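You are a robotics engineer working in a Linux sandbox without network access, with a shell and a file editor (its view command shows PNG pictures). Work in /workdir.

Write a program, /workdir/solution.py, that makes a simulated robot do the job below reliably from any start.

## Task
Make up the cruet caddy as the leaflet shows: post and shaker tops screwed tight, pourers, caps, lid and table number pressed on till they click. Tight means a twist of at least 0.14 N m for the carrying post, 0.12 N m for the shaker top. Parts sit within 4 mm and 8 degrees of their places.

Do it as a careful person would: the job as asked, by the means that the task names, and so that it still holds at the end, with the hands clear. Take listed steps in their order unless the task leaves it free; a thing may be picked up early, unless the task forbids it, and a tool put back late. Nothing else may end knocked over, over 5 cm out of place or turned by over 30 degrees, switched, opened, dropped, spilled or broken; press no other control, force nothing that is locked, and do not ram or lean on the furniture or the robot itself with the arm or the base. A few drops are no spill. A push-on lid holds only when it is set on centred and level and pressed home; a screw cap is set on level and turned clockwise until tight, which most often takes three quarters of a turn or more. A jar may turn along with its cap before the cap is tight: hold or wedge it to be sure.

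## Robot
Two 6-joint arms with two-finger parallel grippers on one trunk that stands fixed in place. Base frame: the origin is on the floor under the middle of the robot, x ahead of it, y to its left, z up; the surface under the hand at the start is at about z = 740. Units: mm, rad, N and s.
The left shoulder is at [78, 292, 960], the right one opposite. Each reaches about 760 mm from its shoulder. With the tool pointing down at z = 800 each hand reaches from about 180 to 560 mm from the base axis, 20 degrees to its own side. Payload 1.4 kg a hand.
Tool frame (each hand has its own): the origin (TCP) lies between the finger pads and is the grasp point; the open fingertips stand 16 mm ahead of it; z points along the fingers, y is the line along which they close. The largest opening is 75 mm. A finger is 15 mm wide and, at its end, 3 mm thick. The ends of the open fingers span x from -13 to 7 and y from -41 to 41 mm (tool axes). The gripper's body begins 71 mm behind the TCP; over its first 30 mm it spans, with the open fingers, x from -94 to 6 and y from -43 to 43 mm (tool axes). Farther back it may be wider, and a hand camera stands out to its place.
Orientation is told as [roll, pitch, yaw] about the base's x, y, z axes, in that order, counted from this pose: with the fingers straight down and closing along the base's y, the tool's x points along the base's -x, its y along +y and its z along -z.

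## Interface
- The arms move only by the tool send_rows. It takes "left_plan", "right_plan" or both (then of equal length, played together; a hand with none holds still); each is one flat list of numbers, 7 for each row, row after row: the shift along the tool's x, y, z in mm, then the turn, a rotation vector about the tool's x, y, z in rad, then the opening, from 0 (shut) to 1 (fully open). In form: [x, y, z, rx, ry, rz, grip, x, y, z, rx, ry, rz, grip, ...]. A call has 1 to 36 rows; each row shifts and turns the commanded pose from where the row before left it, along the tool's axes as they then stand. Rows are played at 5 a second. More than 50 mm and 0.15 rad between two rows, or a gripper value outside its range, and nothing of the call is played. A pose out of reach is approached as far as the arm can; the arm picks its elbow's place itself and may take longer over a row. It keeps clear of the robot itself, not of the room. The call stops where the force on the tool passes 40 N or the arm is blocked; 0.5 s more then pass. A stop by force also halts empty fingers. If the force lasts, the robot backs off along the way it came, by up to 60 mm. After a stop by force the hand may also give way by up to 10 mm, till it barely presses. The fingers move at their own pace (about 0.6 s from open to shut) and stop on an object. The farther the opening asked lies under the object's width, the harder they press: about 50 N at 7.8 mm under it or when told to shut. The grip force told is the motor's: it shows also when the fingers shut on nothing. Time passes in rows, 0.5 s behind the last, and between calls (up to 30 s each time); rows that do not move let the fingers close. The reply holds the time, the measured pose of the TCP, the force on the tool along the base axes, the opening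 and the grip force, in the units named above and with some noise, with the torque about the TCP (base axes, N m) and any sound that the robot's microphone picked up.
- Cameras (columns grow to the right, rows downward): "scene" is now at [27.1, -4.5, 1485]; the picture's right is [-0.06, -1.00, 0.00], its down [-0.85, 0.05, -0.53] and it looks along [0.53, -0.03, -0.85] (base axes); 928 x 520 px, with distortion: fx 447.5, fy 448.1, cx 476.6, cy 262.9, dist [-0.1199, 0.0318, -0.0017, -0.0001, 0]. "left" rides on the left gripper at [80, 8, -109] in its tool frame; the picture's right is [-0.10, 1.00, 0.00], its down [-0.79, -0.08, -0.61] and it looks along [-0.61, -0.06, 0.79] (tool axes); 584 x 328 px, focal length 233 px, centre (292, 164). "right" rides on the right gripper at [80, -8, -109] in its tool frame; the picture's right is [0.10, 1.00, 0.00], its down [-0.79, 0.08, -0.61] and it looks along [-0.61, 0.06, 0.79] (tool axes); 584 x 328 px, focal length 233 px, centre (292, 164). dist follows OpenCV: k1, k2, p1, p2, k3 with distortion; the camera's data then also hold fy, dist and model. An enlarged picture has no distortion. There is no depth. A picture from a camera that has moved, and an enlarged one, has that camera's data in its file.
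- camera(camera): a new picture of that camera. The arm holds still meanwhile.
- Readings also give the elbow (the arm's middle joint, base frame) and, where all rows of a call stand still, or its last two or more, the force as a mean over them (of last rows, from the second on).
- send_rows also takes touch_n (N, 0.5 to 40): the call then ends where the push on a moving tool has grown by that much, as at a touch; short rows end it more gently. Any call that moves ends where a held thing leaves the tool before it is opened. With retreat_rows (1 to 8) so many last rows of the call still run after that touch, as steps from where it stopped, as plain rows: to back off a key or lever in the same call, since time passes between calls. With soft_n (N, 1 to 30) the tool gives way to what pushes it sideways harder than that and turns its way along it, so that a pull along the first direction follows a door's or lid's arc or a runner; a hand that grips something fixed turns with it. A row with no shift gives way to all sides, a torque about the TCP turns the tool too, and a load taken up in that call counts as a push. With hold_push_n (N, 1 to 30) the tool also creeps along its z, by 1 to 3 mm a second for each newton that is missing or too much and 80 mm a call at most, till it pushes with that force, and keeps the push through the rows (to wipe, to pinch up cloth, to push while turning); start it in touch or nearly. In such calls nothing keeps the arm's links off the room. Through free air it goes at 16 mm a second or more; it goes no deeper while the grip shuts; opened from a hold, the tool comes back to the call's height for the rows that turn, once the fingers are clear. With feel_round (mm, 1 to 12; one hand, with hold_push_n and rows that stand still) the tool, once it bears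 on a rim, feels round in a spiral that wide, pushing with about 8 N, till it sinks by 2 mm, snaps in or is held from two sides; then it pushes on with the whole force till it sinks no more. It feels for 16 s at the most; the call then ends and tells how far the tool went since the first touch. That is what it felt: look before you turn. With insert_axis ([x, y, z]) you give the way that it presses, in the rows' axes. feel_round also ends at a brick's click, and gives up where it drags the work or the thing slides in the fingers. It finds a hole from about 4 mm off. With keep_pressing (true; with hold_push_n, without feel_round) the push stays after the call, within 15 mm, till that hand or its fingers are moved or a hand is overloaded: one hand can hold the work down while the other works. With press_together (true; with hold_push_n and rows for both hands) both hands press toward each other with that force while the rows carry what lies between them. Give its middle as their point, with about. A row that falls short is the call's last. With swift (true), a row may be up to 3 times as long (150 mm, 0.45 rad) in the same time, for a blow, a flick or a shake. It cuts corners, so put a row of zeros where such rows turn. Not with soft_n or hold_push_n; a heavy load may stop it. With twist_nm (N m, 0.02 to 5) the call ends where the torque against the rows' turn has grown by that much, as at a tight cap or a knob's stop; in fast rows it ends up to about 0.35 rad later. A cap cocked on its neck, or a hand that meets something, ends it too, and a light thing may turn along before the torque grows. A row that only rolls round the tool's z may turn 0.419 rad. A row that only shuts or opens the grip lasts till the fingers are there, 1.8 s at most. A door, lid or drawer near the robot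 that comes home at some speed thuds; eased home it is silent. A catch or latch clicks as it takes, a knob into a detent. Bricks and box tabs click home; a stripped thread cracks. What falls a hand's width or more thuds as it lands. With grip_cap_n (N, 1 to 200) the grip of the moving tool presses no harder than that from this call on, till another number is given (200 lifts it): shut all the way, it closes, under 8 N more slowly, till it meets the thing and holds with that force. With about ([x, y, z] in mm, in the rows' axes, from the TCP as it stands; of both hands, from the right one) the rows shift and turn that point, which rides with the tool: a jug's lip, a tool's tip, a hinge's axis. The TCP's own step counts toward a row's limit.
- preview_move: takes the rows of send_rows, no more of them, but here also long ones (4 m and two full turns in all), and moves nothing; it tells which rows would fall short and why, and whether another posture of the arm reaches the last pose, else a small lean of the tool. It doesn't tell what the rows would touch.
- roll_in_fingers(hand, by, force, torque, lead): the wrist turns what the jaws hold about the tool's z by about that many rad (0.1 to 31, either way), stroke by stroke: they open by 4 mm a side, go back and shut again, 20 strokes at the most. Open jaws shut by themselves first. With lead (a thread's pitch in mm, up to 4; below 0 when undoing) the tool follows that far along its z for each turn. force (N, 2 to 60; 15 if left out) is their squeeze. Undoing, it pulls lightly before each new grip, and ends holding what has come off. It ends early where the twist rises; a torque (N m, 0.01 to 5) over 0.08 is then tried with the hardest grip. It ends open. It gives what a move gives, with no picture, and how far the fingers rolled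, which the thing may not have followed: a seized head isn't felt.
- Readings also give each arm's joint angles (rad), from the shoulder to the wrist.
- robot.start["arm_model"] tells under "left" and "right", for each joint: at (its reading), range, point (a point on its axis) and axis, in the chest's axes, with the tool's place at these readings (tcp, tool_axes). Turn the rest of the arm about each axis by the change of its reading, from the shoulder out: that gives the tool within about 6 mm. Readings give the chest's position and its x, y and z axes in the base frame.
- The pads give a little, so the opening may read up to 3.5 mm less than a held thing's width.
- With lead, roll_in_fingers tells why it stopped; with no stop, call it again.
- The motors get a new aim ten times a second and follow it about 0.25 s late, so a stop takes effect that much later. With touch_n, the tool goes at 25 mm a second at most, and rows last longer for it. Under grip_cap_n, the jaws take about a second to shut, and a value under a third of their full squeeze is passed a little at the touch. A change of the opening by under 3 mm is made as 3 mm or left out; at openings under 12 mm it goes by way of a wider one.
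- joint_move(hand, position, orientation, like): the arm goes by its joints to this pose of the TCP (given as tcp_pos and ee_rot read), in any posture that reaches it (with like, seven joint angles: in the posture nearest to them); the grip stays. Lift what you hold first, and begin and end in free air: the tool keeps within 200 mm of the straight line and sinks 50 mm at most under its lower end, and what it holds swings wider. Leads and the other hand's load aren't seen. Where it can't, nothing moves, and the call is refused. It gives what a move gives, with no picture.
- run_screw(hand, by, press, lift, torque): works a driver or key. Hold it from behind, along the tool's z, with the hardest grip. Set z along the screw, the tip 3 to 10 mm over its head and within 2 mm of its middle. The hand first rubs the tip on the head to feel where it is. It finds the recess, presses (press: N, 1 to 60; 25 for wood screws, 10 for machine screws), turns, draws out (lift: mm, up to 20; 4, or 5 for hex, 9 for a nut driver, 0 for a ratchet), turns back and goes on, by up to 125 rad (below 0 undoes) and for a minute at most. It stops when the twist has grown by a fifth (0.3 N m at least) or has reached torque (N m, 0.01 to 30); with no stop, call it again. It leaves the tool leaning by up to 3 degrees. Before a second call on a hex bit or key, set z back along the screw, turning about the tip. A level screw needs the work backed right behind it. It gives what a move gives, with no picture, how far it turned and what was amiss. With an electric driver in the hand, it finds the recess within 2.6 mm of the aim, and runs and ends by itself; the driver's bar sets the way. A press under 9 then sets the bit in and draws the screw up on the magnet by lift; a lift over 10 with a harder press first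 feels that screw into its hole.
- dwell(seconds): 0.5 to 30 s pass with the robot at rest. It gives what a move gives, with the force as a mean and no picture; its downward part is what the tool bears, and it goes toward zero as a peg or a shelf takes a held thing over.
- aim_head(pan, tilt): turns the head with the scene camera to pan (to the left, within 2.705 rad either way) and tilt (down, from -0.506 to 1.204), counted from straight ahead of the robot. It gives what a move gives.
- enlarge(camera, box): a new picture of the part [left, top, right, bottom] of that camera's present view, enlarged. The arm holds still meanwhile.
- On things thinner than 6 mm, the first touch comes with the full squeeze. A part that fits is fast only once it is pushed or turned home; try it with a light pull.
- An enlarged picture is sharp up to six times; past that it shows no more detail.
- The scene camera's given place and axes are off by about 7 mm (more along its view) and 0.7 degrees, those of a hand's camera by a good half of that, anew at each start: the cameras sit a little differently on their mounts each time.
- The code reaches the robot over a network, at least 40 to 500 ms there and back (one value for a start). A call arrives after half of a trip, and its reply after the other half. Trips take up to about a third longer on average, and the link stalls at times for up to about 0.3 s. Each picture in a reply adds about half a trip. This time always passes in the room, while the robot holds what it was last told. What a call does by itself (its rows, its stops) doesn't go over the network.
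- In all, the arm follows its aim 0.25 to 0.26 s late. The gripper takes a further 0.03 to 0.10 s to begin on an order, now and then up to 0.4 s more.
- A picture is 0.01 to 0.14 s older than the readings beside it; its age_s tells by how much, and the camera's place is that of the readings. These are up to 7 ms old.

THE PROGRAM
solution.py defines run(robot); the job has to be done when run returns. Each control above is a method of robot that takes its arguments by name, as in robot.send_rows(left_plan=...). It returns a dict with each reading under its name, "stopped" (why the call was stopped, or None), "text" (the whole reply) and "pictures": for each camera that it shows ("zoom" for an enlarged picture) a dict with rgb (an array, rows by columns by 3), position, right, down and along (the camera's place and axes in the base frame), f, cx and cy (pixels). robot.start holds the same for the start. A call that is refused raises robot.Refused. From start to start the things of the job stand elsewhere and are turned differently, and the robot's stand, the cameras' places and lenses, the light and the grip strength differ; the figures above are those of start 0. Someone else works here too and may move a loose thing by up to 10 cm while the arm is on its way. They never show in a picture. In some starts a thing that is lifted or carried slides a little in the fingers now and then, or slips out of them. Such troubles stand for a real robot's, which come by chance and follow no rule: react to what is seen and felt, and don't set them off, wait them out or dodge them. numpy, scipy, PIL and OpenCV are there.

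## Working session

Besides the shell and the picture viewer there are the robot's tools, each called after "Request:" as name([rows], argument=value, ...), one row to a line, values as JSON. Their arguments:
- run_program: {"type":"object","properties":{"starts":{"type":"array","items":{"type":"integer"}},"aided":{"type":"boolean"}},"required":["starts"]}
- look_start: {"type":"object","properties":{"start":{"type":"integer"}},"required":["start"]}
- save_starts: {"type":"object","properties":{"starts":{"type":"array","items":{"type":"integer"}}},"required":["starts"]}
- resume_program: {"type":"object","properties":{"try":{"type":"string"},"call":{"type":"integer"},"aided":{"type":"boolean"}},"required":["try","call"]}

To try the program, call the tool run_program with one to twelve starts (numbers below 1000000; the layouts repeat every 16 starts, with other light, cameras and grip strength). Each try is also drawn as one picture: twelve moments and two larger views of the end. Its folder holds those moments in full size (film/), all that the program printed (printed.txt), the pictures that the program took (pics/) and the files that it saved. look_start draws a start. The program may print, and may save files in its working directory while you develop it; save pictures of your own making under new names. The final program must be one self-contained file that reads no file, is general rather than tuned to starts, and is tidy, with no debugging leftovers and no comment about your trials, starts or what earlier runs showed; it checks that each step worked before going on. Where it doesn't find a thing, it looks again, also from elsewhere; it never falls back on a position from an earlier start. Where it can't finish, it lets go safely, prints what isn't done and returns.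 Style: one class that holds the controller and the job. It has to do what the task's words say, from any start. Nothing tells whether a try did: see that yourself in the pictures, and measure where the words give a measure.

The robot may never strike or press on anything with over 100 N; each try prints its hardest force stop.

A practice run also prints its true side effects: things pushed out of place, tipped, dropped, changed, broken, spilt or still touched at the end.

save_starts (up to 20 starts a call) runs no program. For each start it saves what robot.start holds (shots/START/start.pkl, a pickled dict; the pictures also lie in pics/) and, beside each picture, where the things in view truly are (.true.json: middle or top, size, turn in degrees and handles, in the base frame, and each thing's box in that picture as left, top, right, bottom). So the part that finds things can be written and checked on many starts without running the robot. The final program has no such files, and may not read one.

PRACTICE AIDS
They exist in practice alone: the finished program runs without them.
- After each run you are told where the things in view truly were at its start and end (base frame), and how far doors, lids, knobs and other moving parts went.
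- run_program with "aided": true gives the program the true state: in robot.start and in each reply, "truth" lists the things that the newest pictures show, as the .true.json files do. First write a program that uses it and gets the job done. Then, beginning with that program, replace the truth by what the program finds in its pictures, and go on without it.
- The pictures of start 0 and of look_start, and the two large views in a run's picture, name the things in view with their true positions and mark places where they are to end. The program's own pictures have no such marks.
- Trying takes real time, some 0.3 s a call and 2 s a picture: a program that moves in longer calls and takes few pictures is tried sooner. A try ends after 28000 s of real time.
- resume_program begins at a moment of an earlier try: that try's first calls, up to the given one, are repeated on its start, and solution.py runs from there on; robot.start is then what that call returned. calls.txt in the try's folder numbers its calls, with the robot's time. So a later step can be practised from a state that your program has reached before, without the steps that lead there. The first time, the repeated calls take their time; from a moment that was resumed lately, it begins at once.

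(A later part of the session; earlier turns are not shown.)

View /workdir/runs/066_start122/film.png

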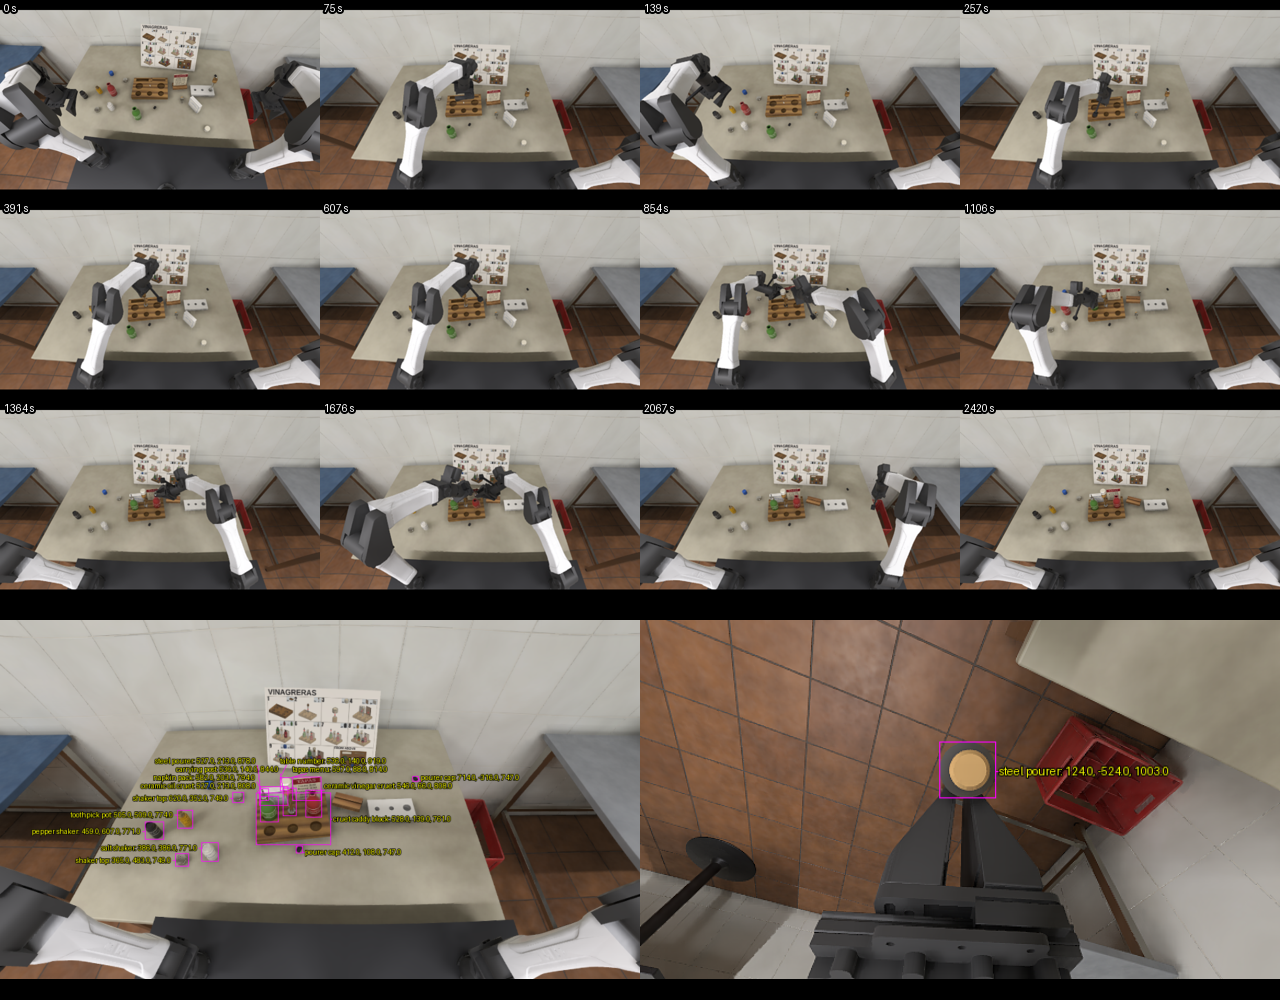

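View /workdir/tmp/a.png

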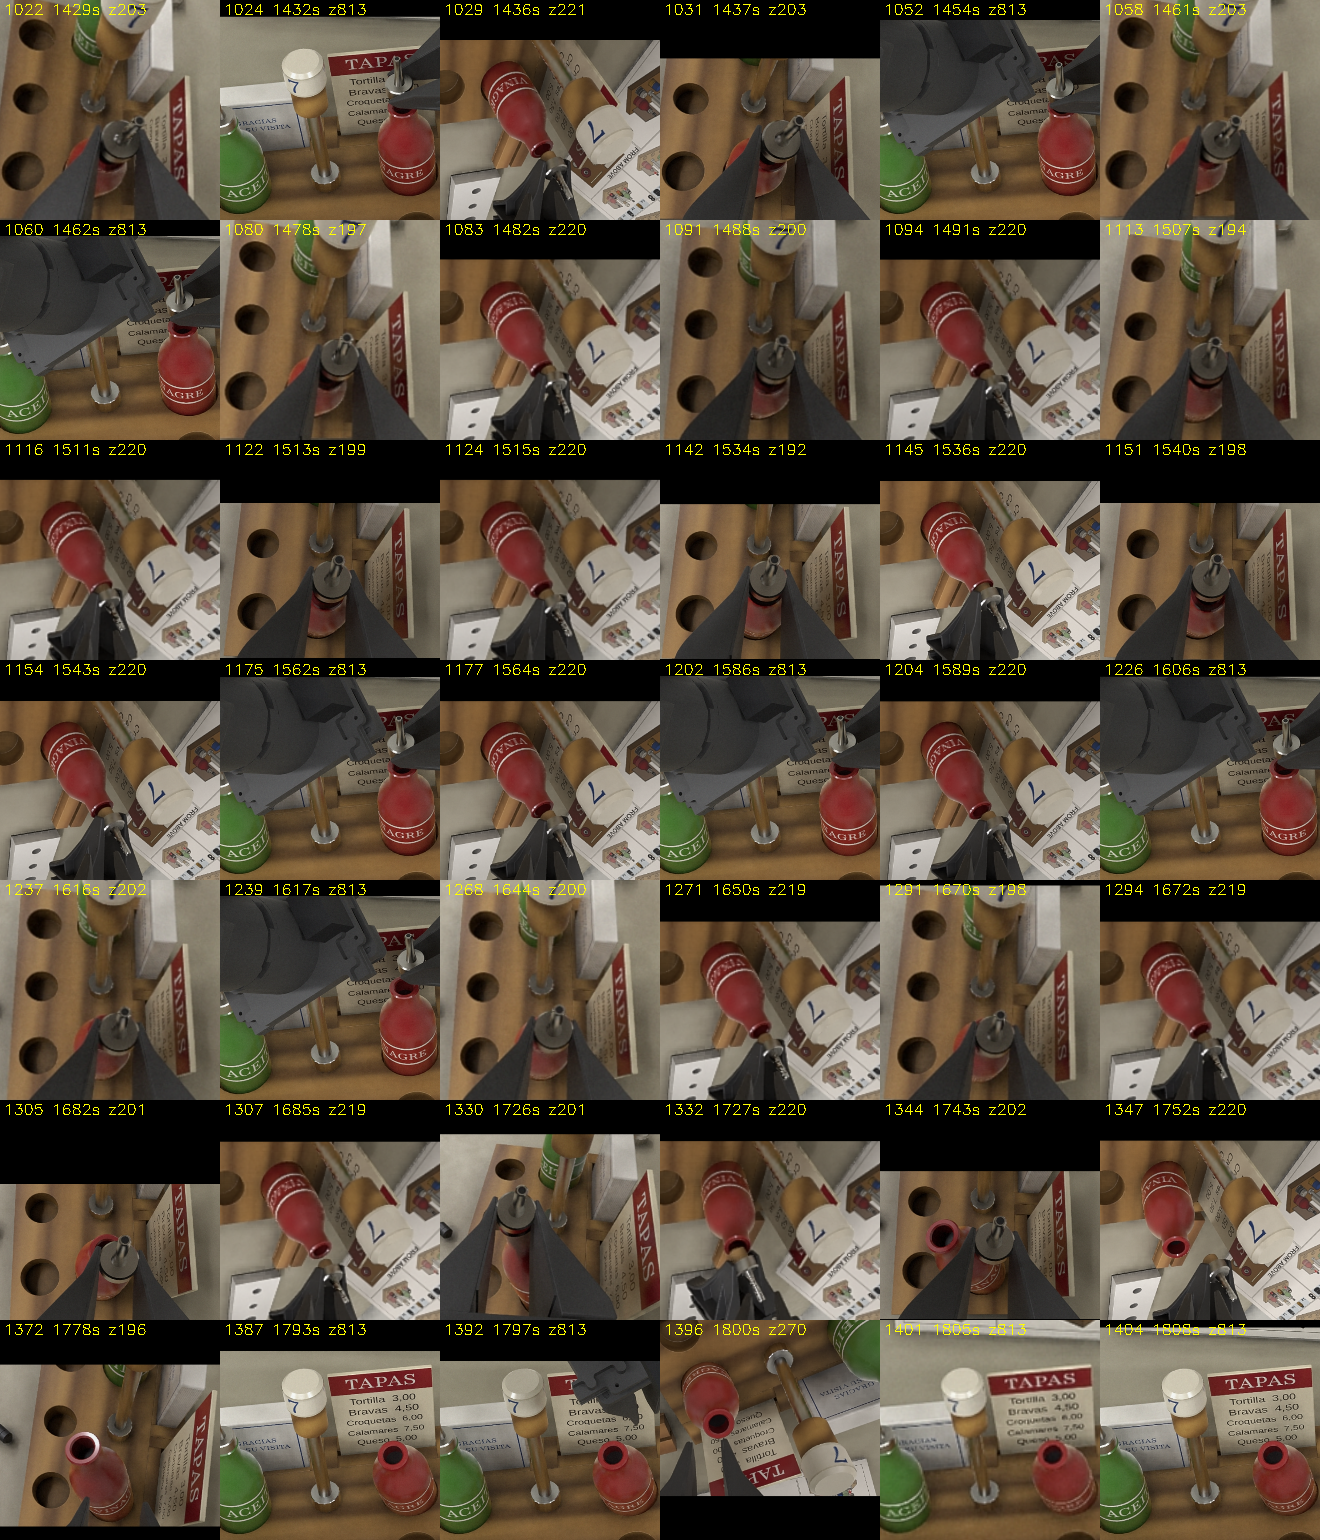

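```bash
cd /workdir; cat src/b_shapes.py src/b_table.py src/e_grasp.py; sed -n 1,101p src/a_head.py | grep -n "PINCH\|FINGERTIP\|FLEX"; grep -n "PINCH =\|FINGERTIP =\|HAND_BALLS" src/*.py | head
```

```text
# ---------------------------------------------------------------------------------------------
# The parts. Each has its origin in the middle of its underside and z up, as it stands at the end.
# ---------------------------------------------------------------------------------------------
FILLET = 2.0


def box_corners(low, high):
    return np.array([(x, y, z) for x in (low[0], high[0]) for y in (low[1], high[1])
                     for z in (low[2], high[2])], float)


def box_lines(low, high):
    corners = box_corners(low, high)
    return [(corners[i], corners[i | bit]) for i in range(8) for bit in (1, 2, 4) if not i & bit]


def level_frame(x, y, z, length, width):
    lines = box_lines((x - length / 2, y - width / 2, z), (x + length / 2, y + width / 2, z + 1))
    return [(start, end) for start, end in lines if start[2] == end[2] == z]


def centred_box(length, width, height):
    return (-length / 2, -width / 2, 0), (length / 2, width / 2, height)


def make_shape(profile=(), creases=(), boxes=(), hulls=(), rings=(), lines=(), colour=None, spots=None):
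    """A profile of (radius, height) turned about z, boxes and convex hulls, and the edges that show.

    Creases are circles round z, rings level circles elsewhere; spots are points that show the colour.
    """
    profile = np.array(profile, float).reshape(-1, 2)
    solids = [box_corners(*box) for box in boxes] + [np.array(hull, float) for hull in hulls]
    rim = np.concatenate(solids + [np.c_[profile[:, :1] * way[:2], profile[:, 1]] for way in (X, -X, Y, -Y)])
    middle = (rim.min(0) + rim.max(0)) / 2
    circle = turn(Z, np.arange(16) * np.pi / 8)[:, :3, 0]
    drums = [np.concatenate([radius * circle + z * Z for radius, z in ends]) for ends in zip(profile, profile[1:])]
    return Record(
        cones=np.hstack([profile[:-1], profile[1:]]), boxes=np.array(boxes, float),
        hulls=[np.unique(ConvexHull(solid).equations.round(6), axis=0) for solid in solids],
        rings=[(0, 0, z, radius) for radius, z in creases] + list(rings),
        lines=[np.array(line, float) for line in lines], fillets=[], colour=colour, spots=spots, rim=rim,
        skin=solids + drums, middle=middle, radius=np.linalg.norm(rim - middle, axis=1).max(), height=rim[:, 2].max())


def turned_shape(profile, creases, colour, coloured, stripes=()):
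    """A turned part; creases are indices of its profile, coloured is (radius, from, to)."""
    radius, low, high = coloured
    spots = [(radius * np.cos(2.4 * i), radius * np.sin(2.4 * i), z) for i, z in enumerate(np.linspace(low, high, 24))]
    stripes = [(np.max(profile, 0)[0] + 0.2, z) for z in stripes]
    return make_shape(profile, [profile[i] for i in creases] + stripes, colour=colour, spots=np.array(spots))


def rounded(shape):
    """A box shape with its edges rounded; each fillet tells the ends of its axis and the normals of its faces."""
    (low, high), = shape.boxes
    fillets = [(start, end, *(np.sign(start - shape.middle)[:, None] * np.eye(3))[start == end])
               for start, end in box_lines(low + FILLET, high - FILLET)]
    corners = [fillet[end] + FILLET * face for fillet in fillets for end in (0, 1) for face in fillet[2:]]
    return changed(shape, lines=shape.lines[12:], fillets=fillets, hulls=make_shape(hulls=[corners]).hulls)


def box_shape(size, colour, lines=(), coloured=None, **more):
    box = centred_box(*size)
    low, high = np.array(coloured or box, float)
    spots = low + (high - low) * (0.1 + 0.8 * (np.outer(np.arange(48) + 0.5, [1 / 48, 0.618, 0.755]) % 1))
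    return make_shape(boxes=[box], lines=box_lines(*box) + list(lines), colour=colour, spots=spots, **more)


BLOCK_TOP = 30.0
CRUET = [(0, 0), (22.5, 0), (24.2, 2.3), (24.2, 66), (22.4, 75.4), (18.4, 82), (14.5, 88.4), (11.8, 95),
         (11.4, 108.3), (12.3, 109.3), (12.3, 111.1), (11.4, 112.1), (8, 112.1), (8, 90), (0, 90)]
CRUET_STRIPES = (34.1, 36.1, 56.3, 58.3)
SHAKER = [(0, 0), (16.5, 0), (18.05, 2.1), (18.05, 46), (17, 49.4), (13.6, 49.4), (13.6, 62.3), (11.4, 62.3),
          (11.4, 56), (0, 56)]
SHAKER_STRIPES = (24.2, 25.5, 42.7, 44)
SHAPES = {
    "block": box_shape((240, 164, BLOCK_TOP), "wood",
                       level_frame(-57.2, 61, BLOCK_TOP, 88, 24.6) + level_frame(57.6, 61, BLOCK_TOP, 92, 6),
                       rings=[(-75, 8, BLOCK_TOP, 25.6), (75, 8, BLOCK_TOP, 25.6), (-75, -54, BLOCK_TOP, 19.2),
                              (75, -54, BLOCK_TOP, 19.2), (0, -54, BLOCK_TOP, 17.2)]),
    "stand": box_shape((160, 80, 20), "white", level_frame(0, 0, 2, 160, 80),
                       rings=[(-50, 0, 20, 8.15), (0, 0, 20, 8.15), (55, 0, 20, 13.7)]),
    "holder": box_shape((100, 50, 20), "wood"),
    "leaflet": box_shape((424, 4, 300), "white", coloured=((-210, -2, 0), (210, 2, 30))),
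    "menu": box_shape((89.4, 3.6, 124.8), "red", [((-44.7, y, 99.7), (44.7, y, 99.7)) for y in (-1.8, 1.8)],
                      ((-44.7, -1.8, 100), (44.7, 1.8, 124.8))),
    "napkins": rounded(box_shape((85, 22, 85), "white", [line for y in (-11, 11) for size in (73, 75) for line in carry(
        shift([0, y, 42.5]) @ turn(X, np.pi / 2), level_frame(0, 0, 0, size, size))])),
    "oil": turned_shape(CRUET, (2, 10, 12), "green", (14, 10, 80), CRUET_STRIPES),
    "vinegar": turned_shape(CRUET, (2, 10, 12), "red", (14, 10, 80), CRUET_STRIPES),
    "salt": turned_shape(SHAKER, (2, 6, 7), "white", (11, 5, 50), SHAKER_STRIPES),
    "pepper": turned_shape(SHAKER, (2, 6, 7), "black", (11, 5, 50), SHAKER_STRIPES),
    "pot": turned_shape([(0, 0), (14.5, 0), (16, 2.6), (16, 45), (13, 45), (13, 54), (10.9, 54), (10, 54), (10, 68),
                         (0, 68)], (2, 3, 5), "yellow", (10, 5, 38), (21.8, 23, 38.5, 39.8)),
    "lid": turned_shape([(0, 0), (16, 0), (16, 25.6), (15.1, 25.6), (15.1, 29), (8, 30.5), (0, 31)], (1, 2, 4),
                        "blue", (10, 5, 27)),
    "top": turned_shape([(0, 0), (17.45, 0), (17.45, 12.2), (15.95, 15.9), (8, 17.8), (1, 18.3), (0, 18.3)],
                        (1, 2, 3, 5), "steel", (8, 14, 17)),
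    "number": turned_shape([(0, 0), (16.1, 0), (16.1, 21.6), (13, 24.6), (0, 24.6)], (1, 2, 3), "white", (9, 15, 24)),
    "post": turned_shape([(0, 0), (12.5, 0), (12.5, 13), (6, 13.5), (6, 101), (7, 101), (13.95, 108), (13.95, 133),
                          (10.4, 137.7), (3.5, 137.7), (3.5, 148), (0, 148)], (1, 2, 6, 7, 10), "wood", (8, 112, 134)),
    "pourer": turned_shape([(0, 0), (6.5, 0), (7.5, 1), (7.5, 10.5), (11.5, 10.5), (11.5, 20.2), (10.2, 21.4),
                            (4.4, 21.4), (3.05, 31.2), (2.75, 50.5), (0, 50.5)], (2, 4, 5, 9), "wood", (4, 1, 9)),
    "cap": turned_shape([(0, 0), (3.3, 0), (6.55, 0), (7.15, 0.6), (7.15, 16), (4.9, 18), (0, 18)], (1, 3, 4, 5),
                        "black", (4, 3, 15), (10.9,)),
}

# Brightness, redness and blueness against the table, as logarithms of ratios, and their tolerances.
COLOURS = {
    "wood": ((-0.35, 0.21, -0.29), (0.35, 0.08, 0.1)), "green": ((-0.62, -0.4, -0.58), (0.35, 0.15, 0.2)),
    "red": ((-0.75, 0.87, 0.1), (0.45, 0.25, 0.13)), "white": ((0.25, -0.02, 0.07), (0.18, 0.06, 0.07)),
    "black": ((-1.03, 0, 0.1), (0.3, 0.08, 0.1)), "yellow": ((-0.45, 0.2, -1.1), (0.3, 0.1, 0.35)),
    "steel": ((-0.2, 0, 0.03), (0.2, 0.05, 0.06)), "blue": ((-0.5, -0.48, 0.71), (0.35, 0.2, 0.25)),
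}
# How much blueness the table loses with its brightness in a shadow.
SHADE_TINT = 0.07

# Where a part may be gripped: at which height, how far behind the fingertips, and how little that is liked.
CRUET_GRIPS = (60, 14, 0), (50, 14, 0.5), (104.5, 8, 5)
SHAKER_GRIPS = (39, 10, 0), (34, 10, 0.5)
GRIPS = {
    "oil": CRUET_GRIPS, "vinegar": CRUET_GRIPS, "salt": SHAKER_GRIPS, "pepper": SHAKER_GRIPS,
    "pot": ((37, 10, 0), (33, 10, 0.5)), "lid": ((18, 10, 0), (22, 10, 0.5)), "top": ((12.5, 7, 0),),
    "number": ((13, 9, 0), (16, 9, 0.5)), "post": ((123, 13, 0),), "pourer": ((16, 7, 0), (41, 7, 3)),
    "cap": ((10, 7, 0), (5, 7, 2), (14, 7, 2)), "menu": ((108, 14, 0), (90, 14, 0.5)),
    "napkins": ((70, 14, 0), (58, 14, 0.5)),
}
# The ways to rest on the table, as quarter turns from upright, and those in which some parts may be set down.
STANDING, LYING, INVERTED = range(3)
RESTS = {"menu": (), "post": (), "pourer": (LYING,), "cap": (STANDING, LYING)}
# By how many degrees a part may slant when it is laid down.
SLANTS = (0, 6, -6, 13, -13, 22, -22, 34, -34, 48, -48, 65, -65)

# The leaflet's steps, and for each part: what it sits on, where, and how deep it goes in. The heights
# of the screwed parts are those before screwing.
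STEPS = (("post",), ("number",), ("menu", "napkins"), ("oil", "vinegar"), ("pourer 1", "pourer 2"), ("cap 1", "cap 2"),
         ("salt", "pot", "pepper"), ("top 1", "top 2"), ("lid",))
SEATS = {
    "post": ("block", (0, 8, 34), 8), "number": ("post", (0, 0, 136.6), 11.4),
    "menu": ("block", (57.6, 61, 12), 18), "napkins": ("block", (-57.0, 61, 12), 18),
    "oil": ("block", (-75, 8, 12), 18), "vinegar": ("block", (75, 8, 12), 18),
    "pourer 1": ("oil", (0, 0, 100.5), 11.5), "pourer 2": ("vinegar", (0, 0, 100.5), 11.5),
    "cap 1": ("pourer 1", (0, 0, 40), 10.5), "cap 2": ("pourer 2", (0, 0, 40), 10.5),
    "salt": ("block", (-75, -54, 12), 18), "pot": ("block", (0, -54, 12), 18), "pepper": ("block", (75, -54, 12), 18),
    "top 1": ("salt", (0, 0, 56), 6.3), "top 2": ("pepper", (0, 0, 56), 6.3), "lid": ("pot", (0, 0, 45), 23),
}
# Screwed parts: the thread's pitch and length.
THREADS = {"post": (1.0, 4.0), "top": (3.0, 6.0)}
# Pressed parts: the push that the grip can give them, and the height and opening for a push with the fingertips.
PRESSES = {"number": (20, 24.6, 0), "pourer": (8, 21.4, 13), "cap": (8, 18, 0), "lid": (20, 31, 0)}
# What stands at a fixed place on another thing at first.
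PARTNERS = {"post": ("stand", (55, 0, 4)), "holder": ("menu", (0, 0, -4))}
# Where a part is tried till it goes in: along the way in which its place is most in doubt, and across it.
PECKS = ((0, 0), (0, 0), (1.5, 0), (-1.5, 0), (0, 1.3), (0, -1.3), (1.8, 1.4), (-1.8, -1.4), (1.8, -1.4), (-1.8, 1.4),
         (3.2, 0), (-3.2, 0))


# ---------------------------------------------------------------------------------------------
# Grasps: tool poses in a part's own frame, each with a cost that says how little it is liked.
# ---------------------------------------------------------------------------------------------
SPINS = turn(Z, np.arange(36) * 10 * DEG)
NO_SPIN = np.eye(4)[None]


def is_turned(thing):
    return len(thing.shape.cones) > 0


def may_rock(thing):
    """Whether a load may sit askew between the pads: a flat one, or a pourer that is held by its short collar."""
    return not is_turned(thing) or thing.kind == "pourer" and thing.gripped > 18


def is_upright(thing):
    return thing.pose[2, 2] > 0.8


def way_of(pose):
    """The way to rest that a pose is nearest to."""
    return STANDING if pose[2, 2] > 0.8 else LYING if pose[2, 2] > -0.8 else INVERTED


def leaning_tool(tilt):
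    """The tool pointing down, then leant so that it points along x and its camera sinks."""
    return turn(Y, -tilt) @ DOWN


def girth(shape, grasps):
    """How wide a part is between the pads."""
    if not len(shape.cones):
        return np.full(grasps.shape[:-2], np.ptp(shape.rim[:, 1]))
    r0, z0, r1, z1 = shape.cones.T
    heights = np.clip(carry(grasps, PINCH)[..., 2:], 0, shape.height)
    near = (np.maximum(z0, z1) > heights - 3) & (np.minimum(z0, z1) < heights + 3)
    return 2 * np.where(near, np.maximum(r0, r1), 0).max(-1)


def sound_grasps(kind, grasps, costs):
    """Those of the grasps, with their costs, in which only the pads touch the part."""
    grasps, part = np.array(grasps), Record(pose=np.eye(4), shape=SHAPES[kind])
    sound = gap_to([part], hand_balls(grasps, girth(part.shape, grasps)), HAND_BALLS[:, 3]) > -2.5
    return grasps[sound], np.array(costs)[sound]


def standing_grasps(kind):
    grasps, costs = [], []
    for (height, depth, cost), tilt in product(GRIPS[kind], (0, 10, 20, 30, 40, 48, 54, 60, 68, 76, -15, -30)):
        if height > np.hypot(depth, 6.5):
            grasps.append(shift(height * Z) @ leaning_tool(tilt * DEG) @ shift((depth - FINGERTIP) * Z))
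            costs.append((tilt / 35) ** 2 + cost)
    return sound_grasps(kind, grasps, costs)


def pressing_poses(height):
    """Tool poses with the fingertips' lowest edge at a height on a part's axis, that edge's middle, and their costs."""
    tilts = np.array([0, 10, 20, 30, 38, 46, 54, -10, -20]) * DEG
    edges = np.outer(6 * np.sign(tilts), X) + FINGERTIP * Z
    return shift(height * Z) @ leaning_tool(tilts) @ shift(-edges), edges, (tilts / 0.4) ** 2


def flat_grasps(kind):
    grasps, costs = [], []
    for (height, depth, cost), tilt, along in product(GRIPS[kind], (0, 15, 30, 45, 60, 75, 88, -15, -30, -45, -60),
                                                      (0, -15, -33, 15, 33)):
        if along * tilt <= 0 and (cost == 0 or abs(along) == 33 or tilt == 0):
            grip = shift([along, 0, height]) @ leaning_tool(tilt * DEG) @ shift((depth - FINGERTIP) * Z)
            grasps += [grip, turn(Z, np.pi) @ grip]
            costs += [(tilt / 45) ** 2 + (along / 28) ** 2 + cost] * 2
    return sound_grasps(kind, grasps, costs)


def lying_grasps(thing):
    """Grasps from above, with the fingertips just off the table and short of the part's underside."""
    radius = thing.shape.rim[:, 0].max()
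    rise = min(radius - 1.5 - 2 * (radius > 10), 10)
    tilts = np.array([0, 10, 20, 30, 40, 46, 50, 53, -10, -20, -28, -34]) * DEG
    grasps, costs = [], []
    for (height, _, cost), tilt, end in product(GRIPS[thing.kind], tilts, (0, np.pi)):
        down = np.array([np.sin(tilt), 0, np.cos(tilt)])
        corner = np.array([6.25 * np.clip(tilt / 0.5, -1, 1), 0, FINGERTIP])
        pinch = corner - (rise - (6.25 * abs(down[0]) - corner[0] * down[0])) * down
        facing = shift(carry(thing.pose, height * Z)) @ turn(Z, heading(thing.pose[:3, 2]) + end)
        grasps.append(inverse(thing.pose) @ facing @ leaning_tool(tilt) @ shift(-pinch))
        costs.append((tilt / 0.7) ** 2 + cost)
    return sound_grasps(thing.kind, grasps, costs)


def shoving_tools(side, spot):
    """Tool poses in many attitudes, with the shut fingertips' lowest point at a spot, and their costs."""
    attitudes = product((-24, -12, 0, 12, 24), (0, 20, 35, 45, 52, 58, 63, 68), range(-108, 109, 27))
    sways, tilts, rolls = np.array(list(attitudes)).T * DEG
    tools = turn(Z, heading(spot - arm_base(side)) + sways) @ leaning_tool(tilts) @ turn(Z, rolls) @ shift(-13 * Z)
    lowest = (hand_balls(tools, 0.0)[..., 2] - HAND_BALLS[:, 3])[:, HAND_BALLS[:, 2] > 0].min(1)
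    return shift(spot - np.outer(lowest, Z)) @ tools, (tilts / 0.7) ** 2


def thickest(thing):
    """Middles and radius of the balls that fill a thing's thickest piece, or a low standing part up to its top."""
    balls = shape_balls(thing.shape)
    centres, radius = carry(thing.pose, balls[balls[:, 3] == balls[:, 3].max(), :3]), balls[:, 3].max()
    if thing.shape.height < 35 and way_of(thing.pose) != LYING:
        centres[:, 2] = TABLE + thing.shape.height - radius
    return centres, radius


def first_touch(tools, thing, way):
    """How far the shut hand goes along a way till it meets a thing's thickest piece, and how squarely (0 to 1)."""
    centres, radius = thickest(thing)
    offsets = (centres[:, None] - hand_balls(tools, 0.0)[:, None]).reshape(len(tools), -1, 3)
    sums, along = np.tile(HAND_BALLS[:, 3] + radius, len(centres)), offsets @ way
    depths = np.sqrt(np.maximum(sums ** 2 + along ** 2 - np.sum(offsets ** 2, -1), 0)) * (along > 0)
    runs = np.where(depths > 0, along - depths, 99)
    return runs.min(1), (depths / sums)[np.arange(len(tools)), runs.argmin(1)]


def grasp_choices(thing):
    """A resting thing's grasps and their costs; for each, the poses from which closing leads to it, and theirs.

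    A standing turned part is the same from all sides. Other things turn a little to meet the pads.
    """
    if is_turned(thing) and way_of(thing.pose) != LYING:
        grasps, costs = standing_grasps(thing.kind)
        grasps = grasps if is_upright(thing) else end_for_end(thing.shape) @ grasps
        return grasps, costs, SPINS[None] @ grasps[:, None], np.zeros((len(grasps), len(SPINS)))
    if is_turned(thing):
        grasps, costs = lying_grasps(thing)
        skews = np.array([0, 12, -12, 22, -22, 32, -32, 42, -42]) * DEG
        middles = shift(carry(grasps, PINCH) * Z)[:, None]
        picks = middles @ turn(thing.pose[2, :3], skews) @ inverse(middles) @ grasps[:, None]
        return grasps, costs, picks, np.tile((skews / 0.22) ** 2, (len(grasps), 1))
    grasps, costs = flat_grasps(thing.kind)
    skews = np.array([0, 7, -7, 13, -13, 20, -20]) * DEG
    picks = grasps[:, None] @ shift(PINCH) @ turn(X, skews) @ shift(-PINCH)
    leans = np.outer(np.hypot(grasps[:, 0, 0], grasps[:, 1, 0]), skews)
    return grasps, costs, picks, np.where(np.abs(leans) < 14 * DEG, (leans / 0.1) ** 2 + (skews / 0.22) ** 2, np.inf)


src/d_arm.py:12:FINGERTIP = 16.0
src/d_arm.py:13:PINCH = 8 * Z
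src/d_arm.py:149:HAND_BALLS = np.concatenate([FINGER_BALLS, FINGER_BALLS * [1, -1, 1, 1], BODY_BALLS])
src/d_arm.py:156:    return carry(tools, HAND_BALLS[:, :3]) + BALL_SIDES[:, None] * half_gaps[:, None]
src/d_arm.py:215:            np.r_[HAND_BALLS[:, 3], 48, 35, 50, 55, 60, 60, 60])
src/e_grasp.py:44:    sound = gap_to([part], hand_balls(grasps, girth(part.shape, grasps)), HAND_BALLS[:, 3]) > -2.5
src/e_grasp.py:96:    lowest = (hand_balls(tools, 0.0)[..., 2] - HAND_BALLS[:, 3])[:, HAND_BALLS[:, 2] > 0].min(1)
src/e_grasp.py:113:    sums, along = np.tile(HAND_BALLS[:, 3] + radius, len(centres)), offsets @ way
src/h_plan.py:150:                apart = gaps_between(hand_balls(grasps[:20], 30), HAND_BALLS[:, 3], hand_balls(onward[None], 30)[0],
src/h_plan.py:151:                                     HAND_BALLS[:, 3])
```

```bash
cd /workdir; cat > tmp/v122.py <<'E'
import glob,json,cv2,numpy as np
run='/workdir/runs/066_start122'
ims=[]
for n in list(range(1026,1031))+list(range(1086,1091))+list(range(1117,1122))+list(range(1168,1173)):
    for f in glob.glob(f'{run}/pics/{n}_zoom.png')+glob.glob(f'{run}/pics/{n:03d}_zoom.png')[:0]:
        im=cv2.imread(f); s=400/im.shape[0]; im=cv2.resize(im,None,fx=s,fy=s,interpolation=cv2.INTER_AREA)
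        w=im.shape[1]; im=im[:,max(w//2-220,0):w//2+220]; im=np.pad(im,((0,0),(0,440-im.shape[1]),(0,0)))
        cv2.putText(im,str(n),(3,14),0,.5,(0,255,255)); ims.append(im)
print(len(ims)); ims+=[ims[0]*0]*(-len(ims)%3)
cv2.imwrite('/workdir/tmp/b.png',np.vstack([np.hstack(ims[i:i+3]) for i in range(0,len(ims),3)]))
E
python3 tmp/v122.py
```

```text
3
```

```bash
cd /workdir; ls runs/066_start122/pics | grep png | awk -F_ '$1>=1025 && $1<=1180' | sort -n | tr '\n' ' '; cat > tmp/v122.py <<'E'
import glob,json,cv2,numpy as np
run='/workdir/runs/066_start122'
ims=[]
P=np.array([546,62,862.])
for f in sorted(glob.glob(run+'/pics/*zoom.json'),key=lambda f:int(f.split('/')[-1].split('_')[0])):
    n=int(f.split('/')[-1].split('_')[0])
    if not 1020<=n<=1245: continue
    im=cv2.imread(f[:-4]+'png'); s=330/im.shape[0]; im=cv2.resize(im,None,fx=s,fy=s,interpolation=cv2.INTER_AREA)
    w=im.shape[1]; im=im[:,max(w//2-160,0):w//2+160]; im=np.pad(im,((0,0),(0,320-im.shape[1]),(0,0)))
    cv2.putText(im,str(n),(3,14),0,.5,(0,255,255)); ims.append(im)
print(len(ims)); ims=ims[:20]; ims+=[ims[0]*0]*(-len(ims)%5)
cv2.imwrite('/workdir/tmp/b.png',np.vstack([np.hstack(ims[i:i+5]) for i in range(0,len(ims),5)]))
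E
python3 tmp/v122.py; sed -n 135,160p src/d_arm.py
```

```text
1027_right.png 1028_left.png 1029_zoom.png 1030_zoom.png 1031_zoom.png 1050_right.png 1051_zoom.png 1052_zoom.png 1053_left.png 1054_zoom.png 1058_right.png 1059_zoom.png 1060_zoom.png 1061_left.png 1062_zoom.png 1080_right.png 1081_zoom.png 1082_zoom.png 1083_left.png 1085_zoom.png 1091_right.png 1092_zoom.png 1093_zoom.png 1094_left.png 1095_zoom.png 1113_right.png 1114_zoom.png 1115_zoom.png 1116_left.png 1117_zoom.png 1121_right.png 1122_zoom.png 1123_zoom.png 1124_left.png 1125_zoom.png 1141_right.png 1142_zoom.png 1143_zoom.png 1144_left.png 1145_zoom.png 1150_right.png 1151_zoom.png 1152_zoom.png 1153_left.png 1154_zoom.png 1172_right.png 1173_zoom.png 1175_zoom.png 1176_left.png 1177_zoom.png 41
        count = int(np.ceil((6.5 - far) / max(2 * radius, 5)))
        balls += [(x, inner + radius, z, radius) for x in np.linspace(far + radius, 6.5 - radius, count)]
    return np.array(balls)


FINGER_EDGES = [((5.55, 3.28, 14.5), (5.7, 7.75, -11.24)), ((5.7, 7.75, -11.24), (5.97, 14.45, -28)),
                ((5, 0, 15.87), (-5.34, 0, 15.87)), ((-5.34, 0, 15.87), (-19.8, 0.07, 0)),
                ((5.6, 0.2, 15.7), (5.8, 2.4, 15.7))]
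FINGER_BALLS = finger_balls()
BODY_BALLS = np.array(
    [(x, y, -76, 14) for x in np.linspace(-81, -7, 4) for y in np.linspace(-33, 33, 4)]
    + [(-44, 0, z, 32) for z in (-105, -135, -165)] + [(-79, 0, -102, 19)]
    + [(x, 0, -124, 8) for x in range(-5, 70, 14)] + [(85, y, -122, 14) for y in (-8, 8)]
    + [(x, y, z, 4.5) for x, z in ((96.3, -123.5), (86, -113), (84, -132)) for y in (-17.5, 0, 17.5)], float)
HAND_BALLS = np.concatenate([FINGER_BALLS, FINGER_BALLS * [1, -1, 1, 1], BODY_BALLS])
BALL_SIDES = np.repeat([1, -1, 0], [len(FINGER_BALLS), len(FINGER_BALLS), len(BODY_BALLS)])


def hand_balls(tools, openings):
    """Centres of the hand's balls at each tool pose."""
    half_gaps = tools[:, :3, 1] * np.reshape(openings, (-1, 1)) / 2
    return carry(tools, HAND_BALLS[:, :3]) + BALL_SIDES[:, None] * half_gaps[:, None]


def hand_shape(opening):
    """The fingers and the palm, as they stand in the way of a view."""
```

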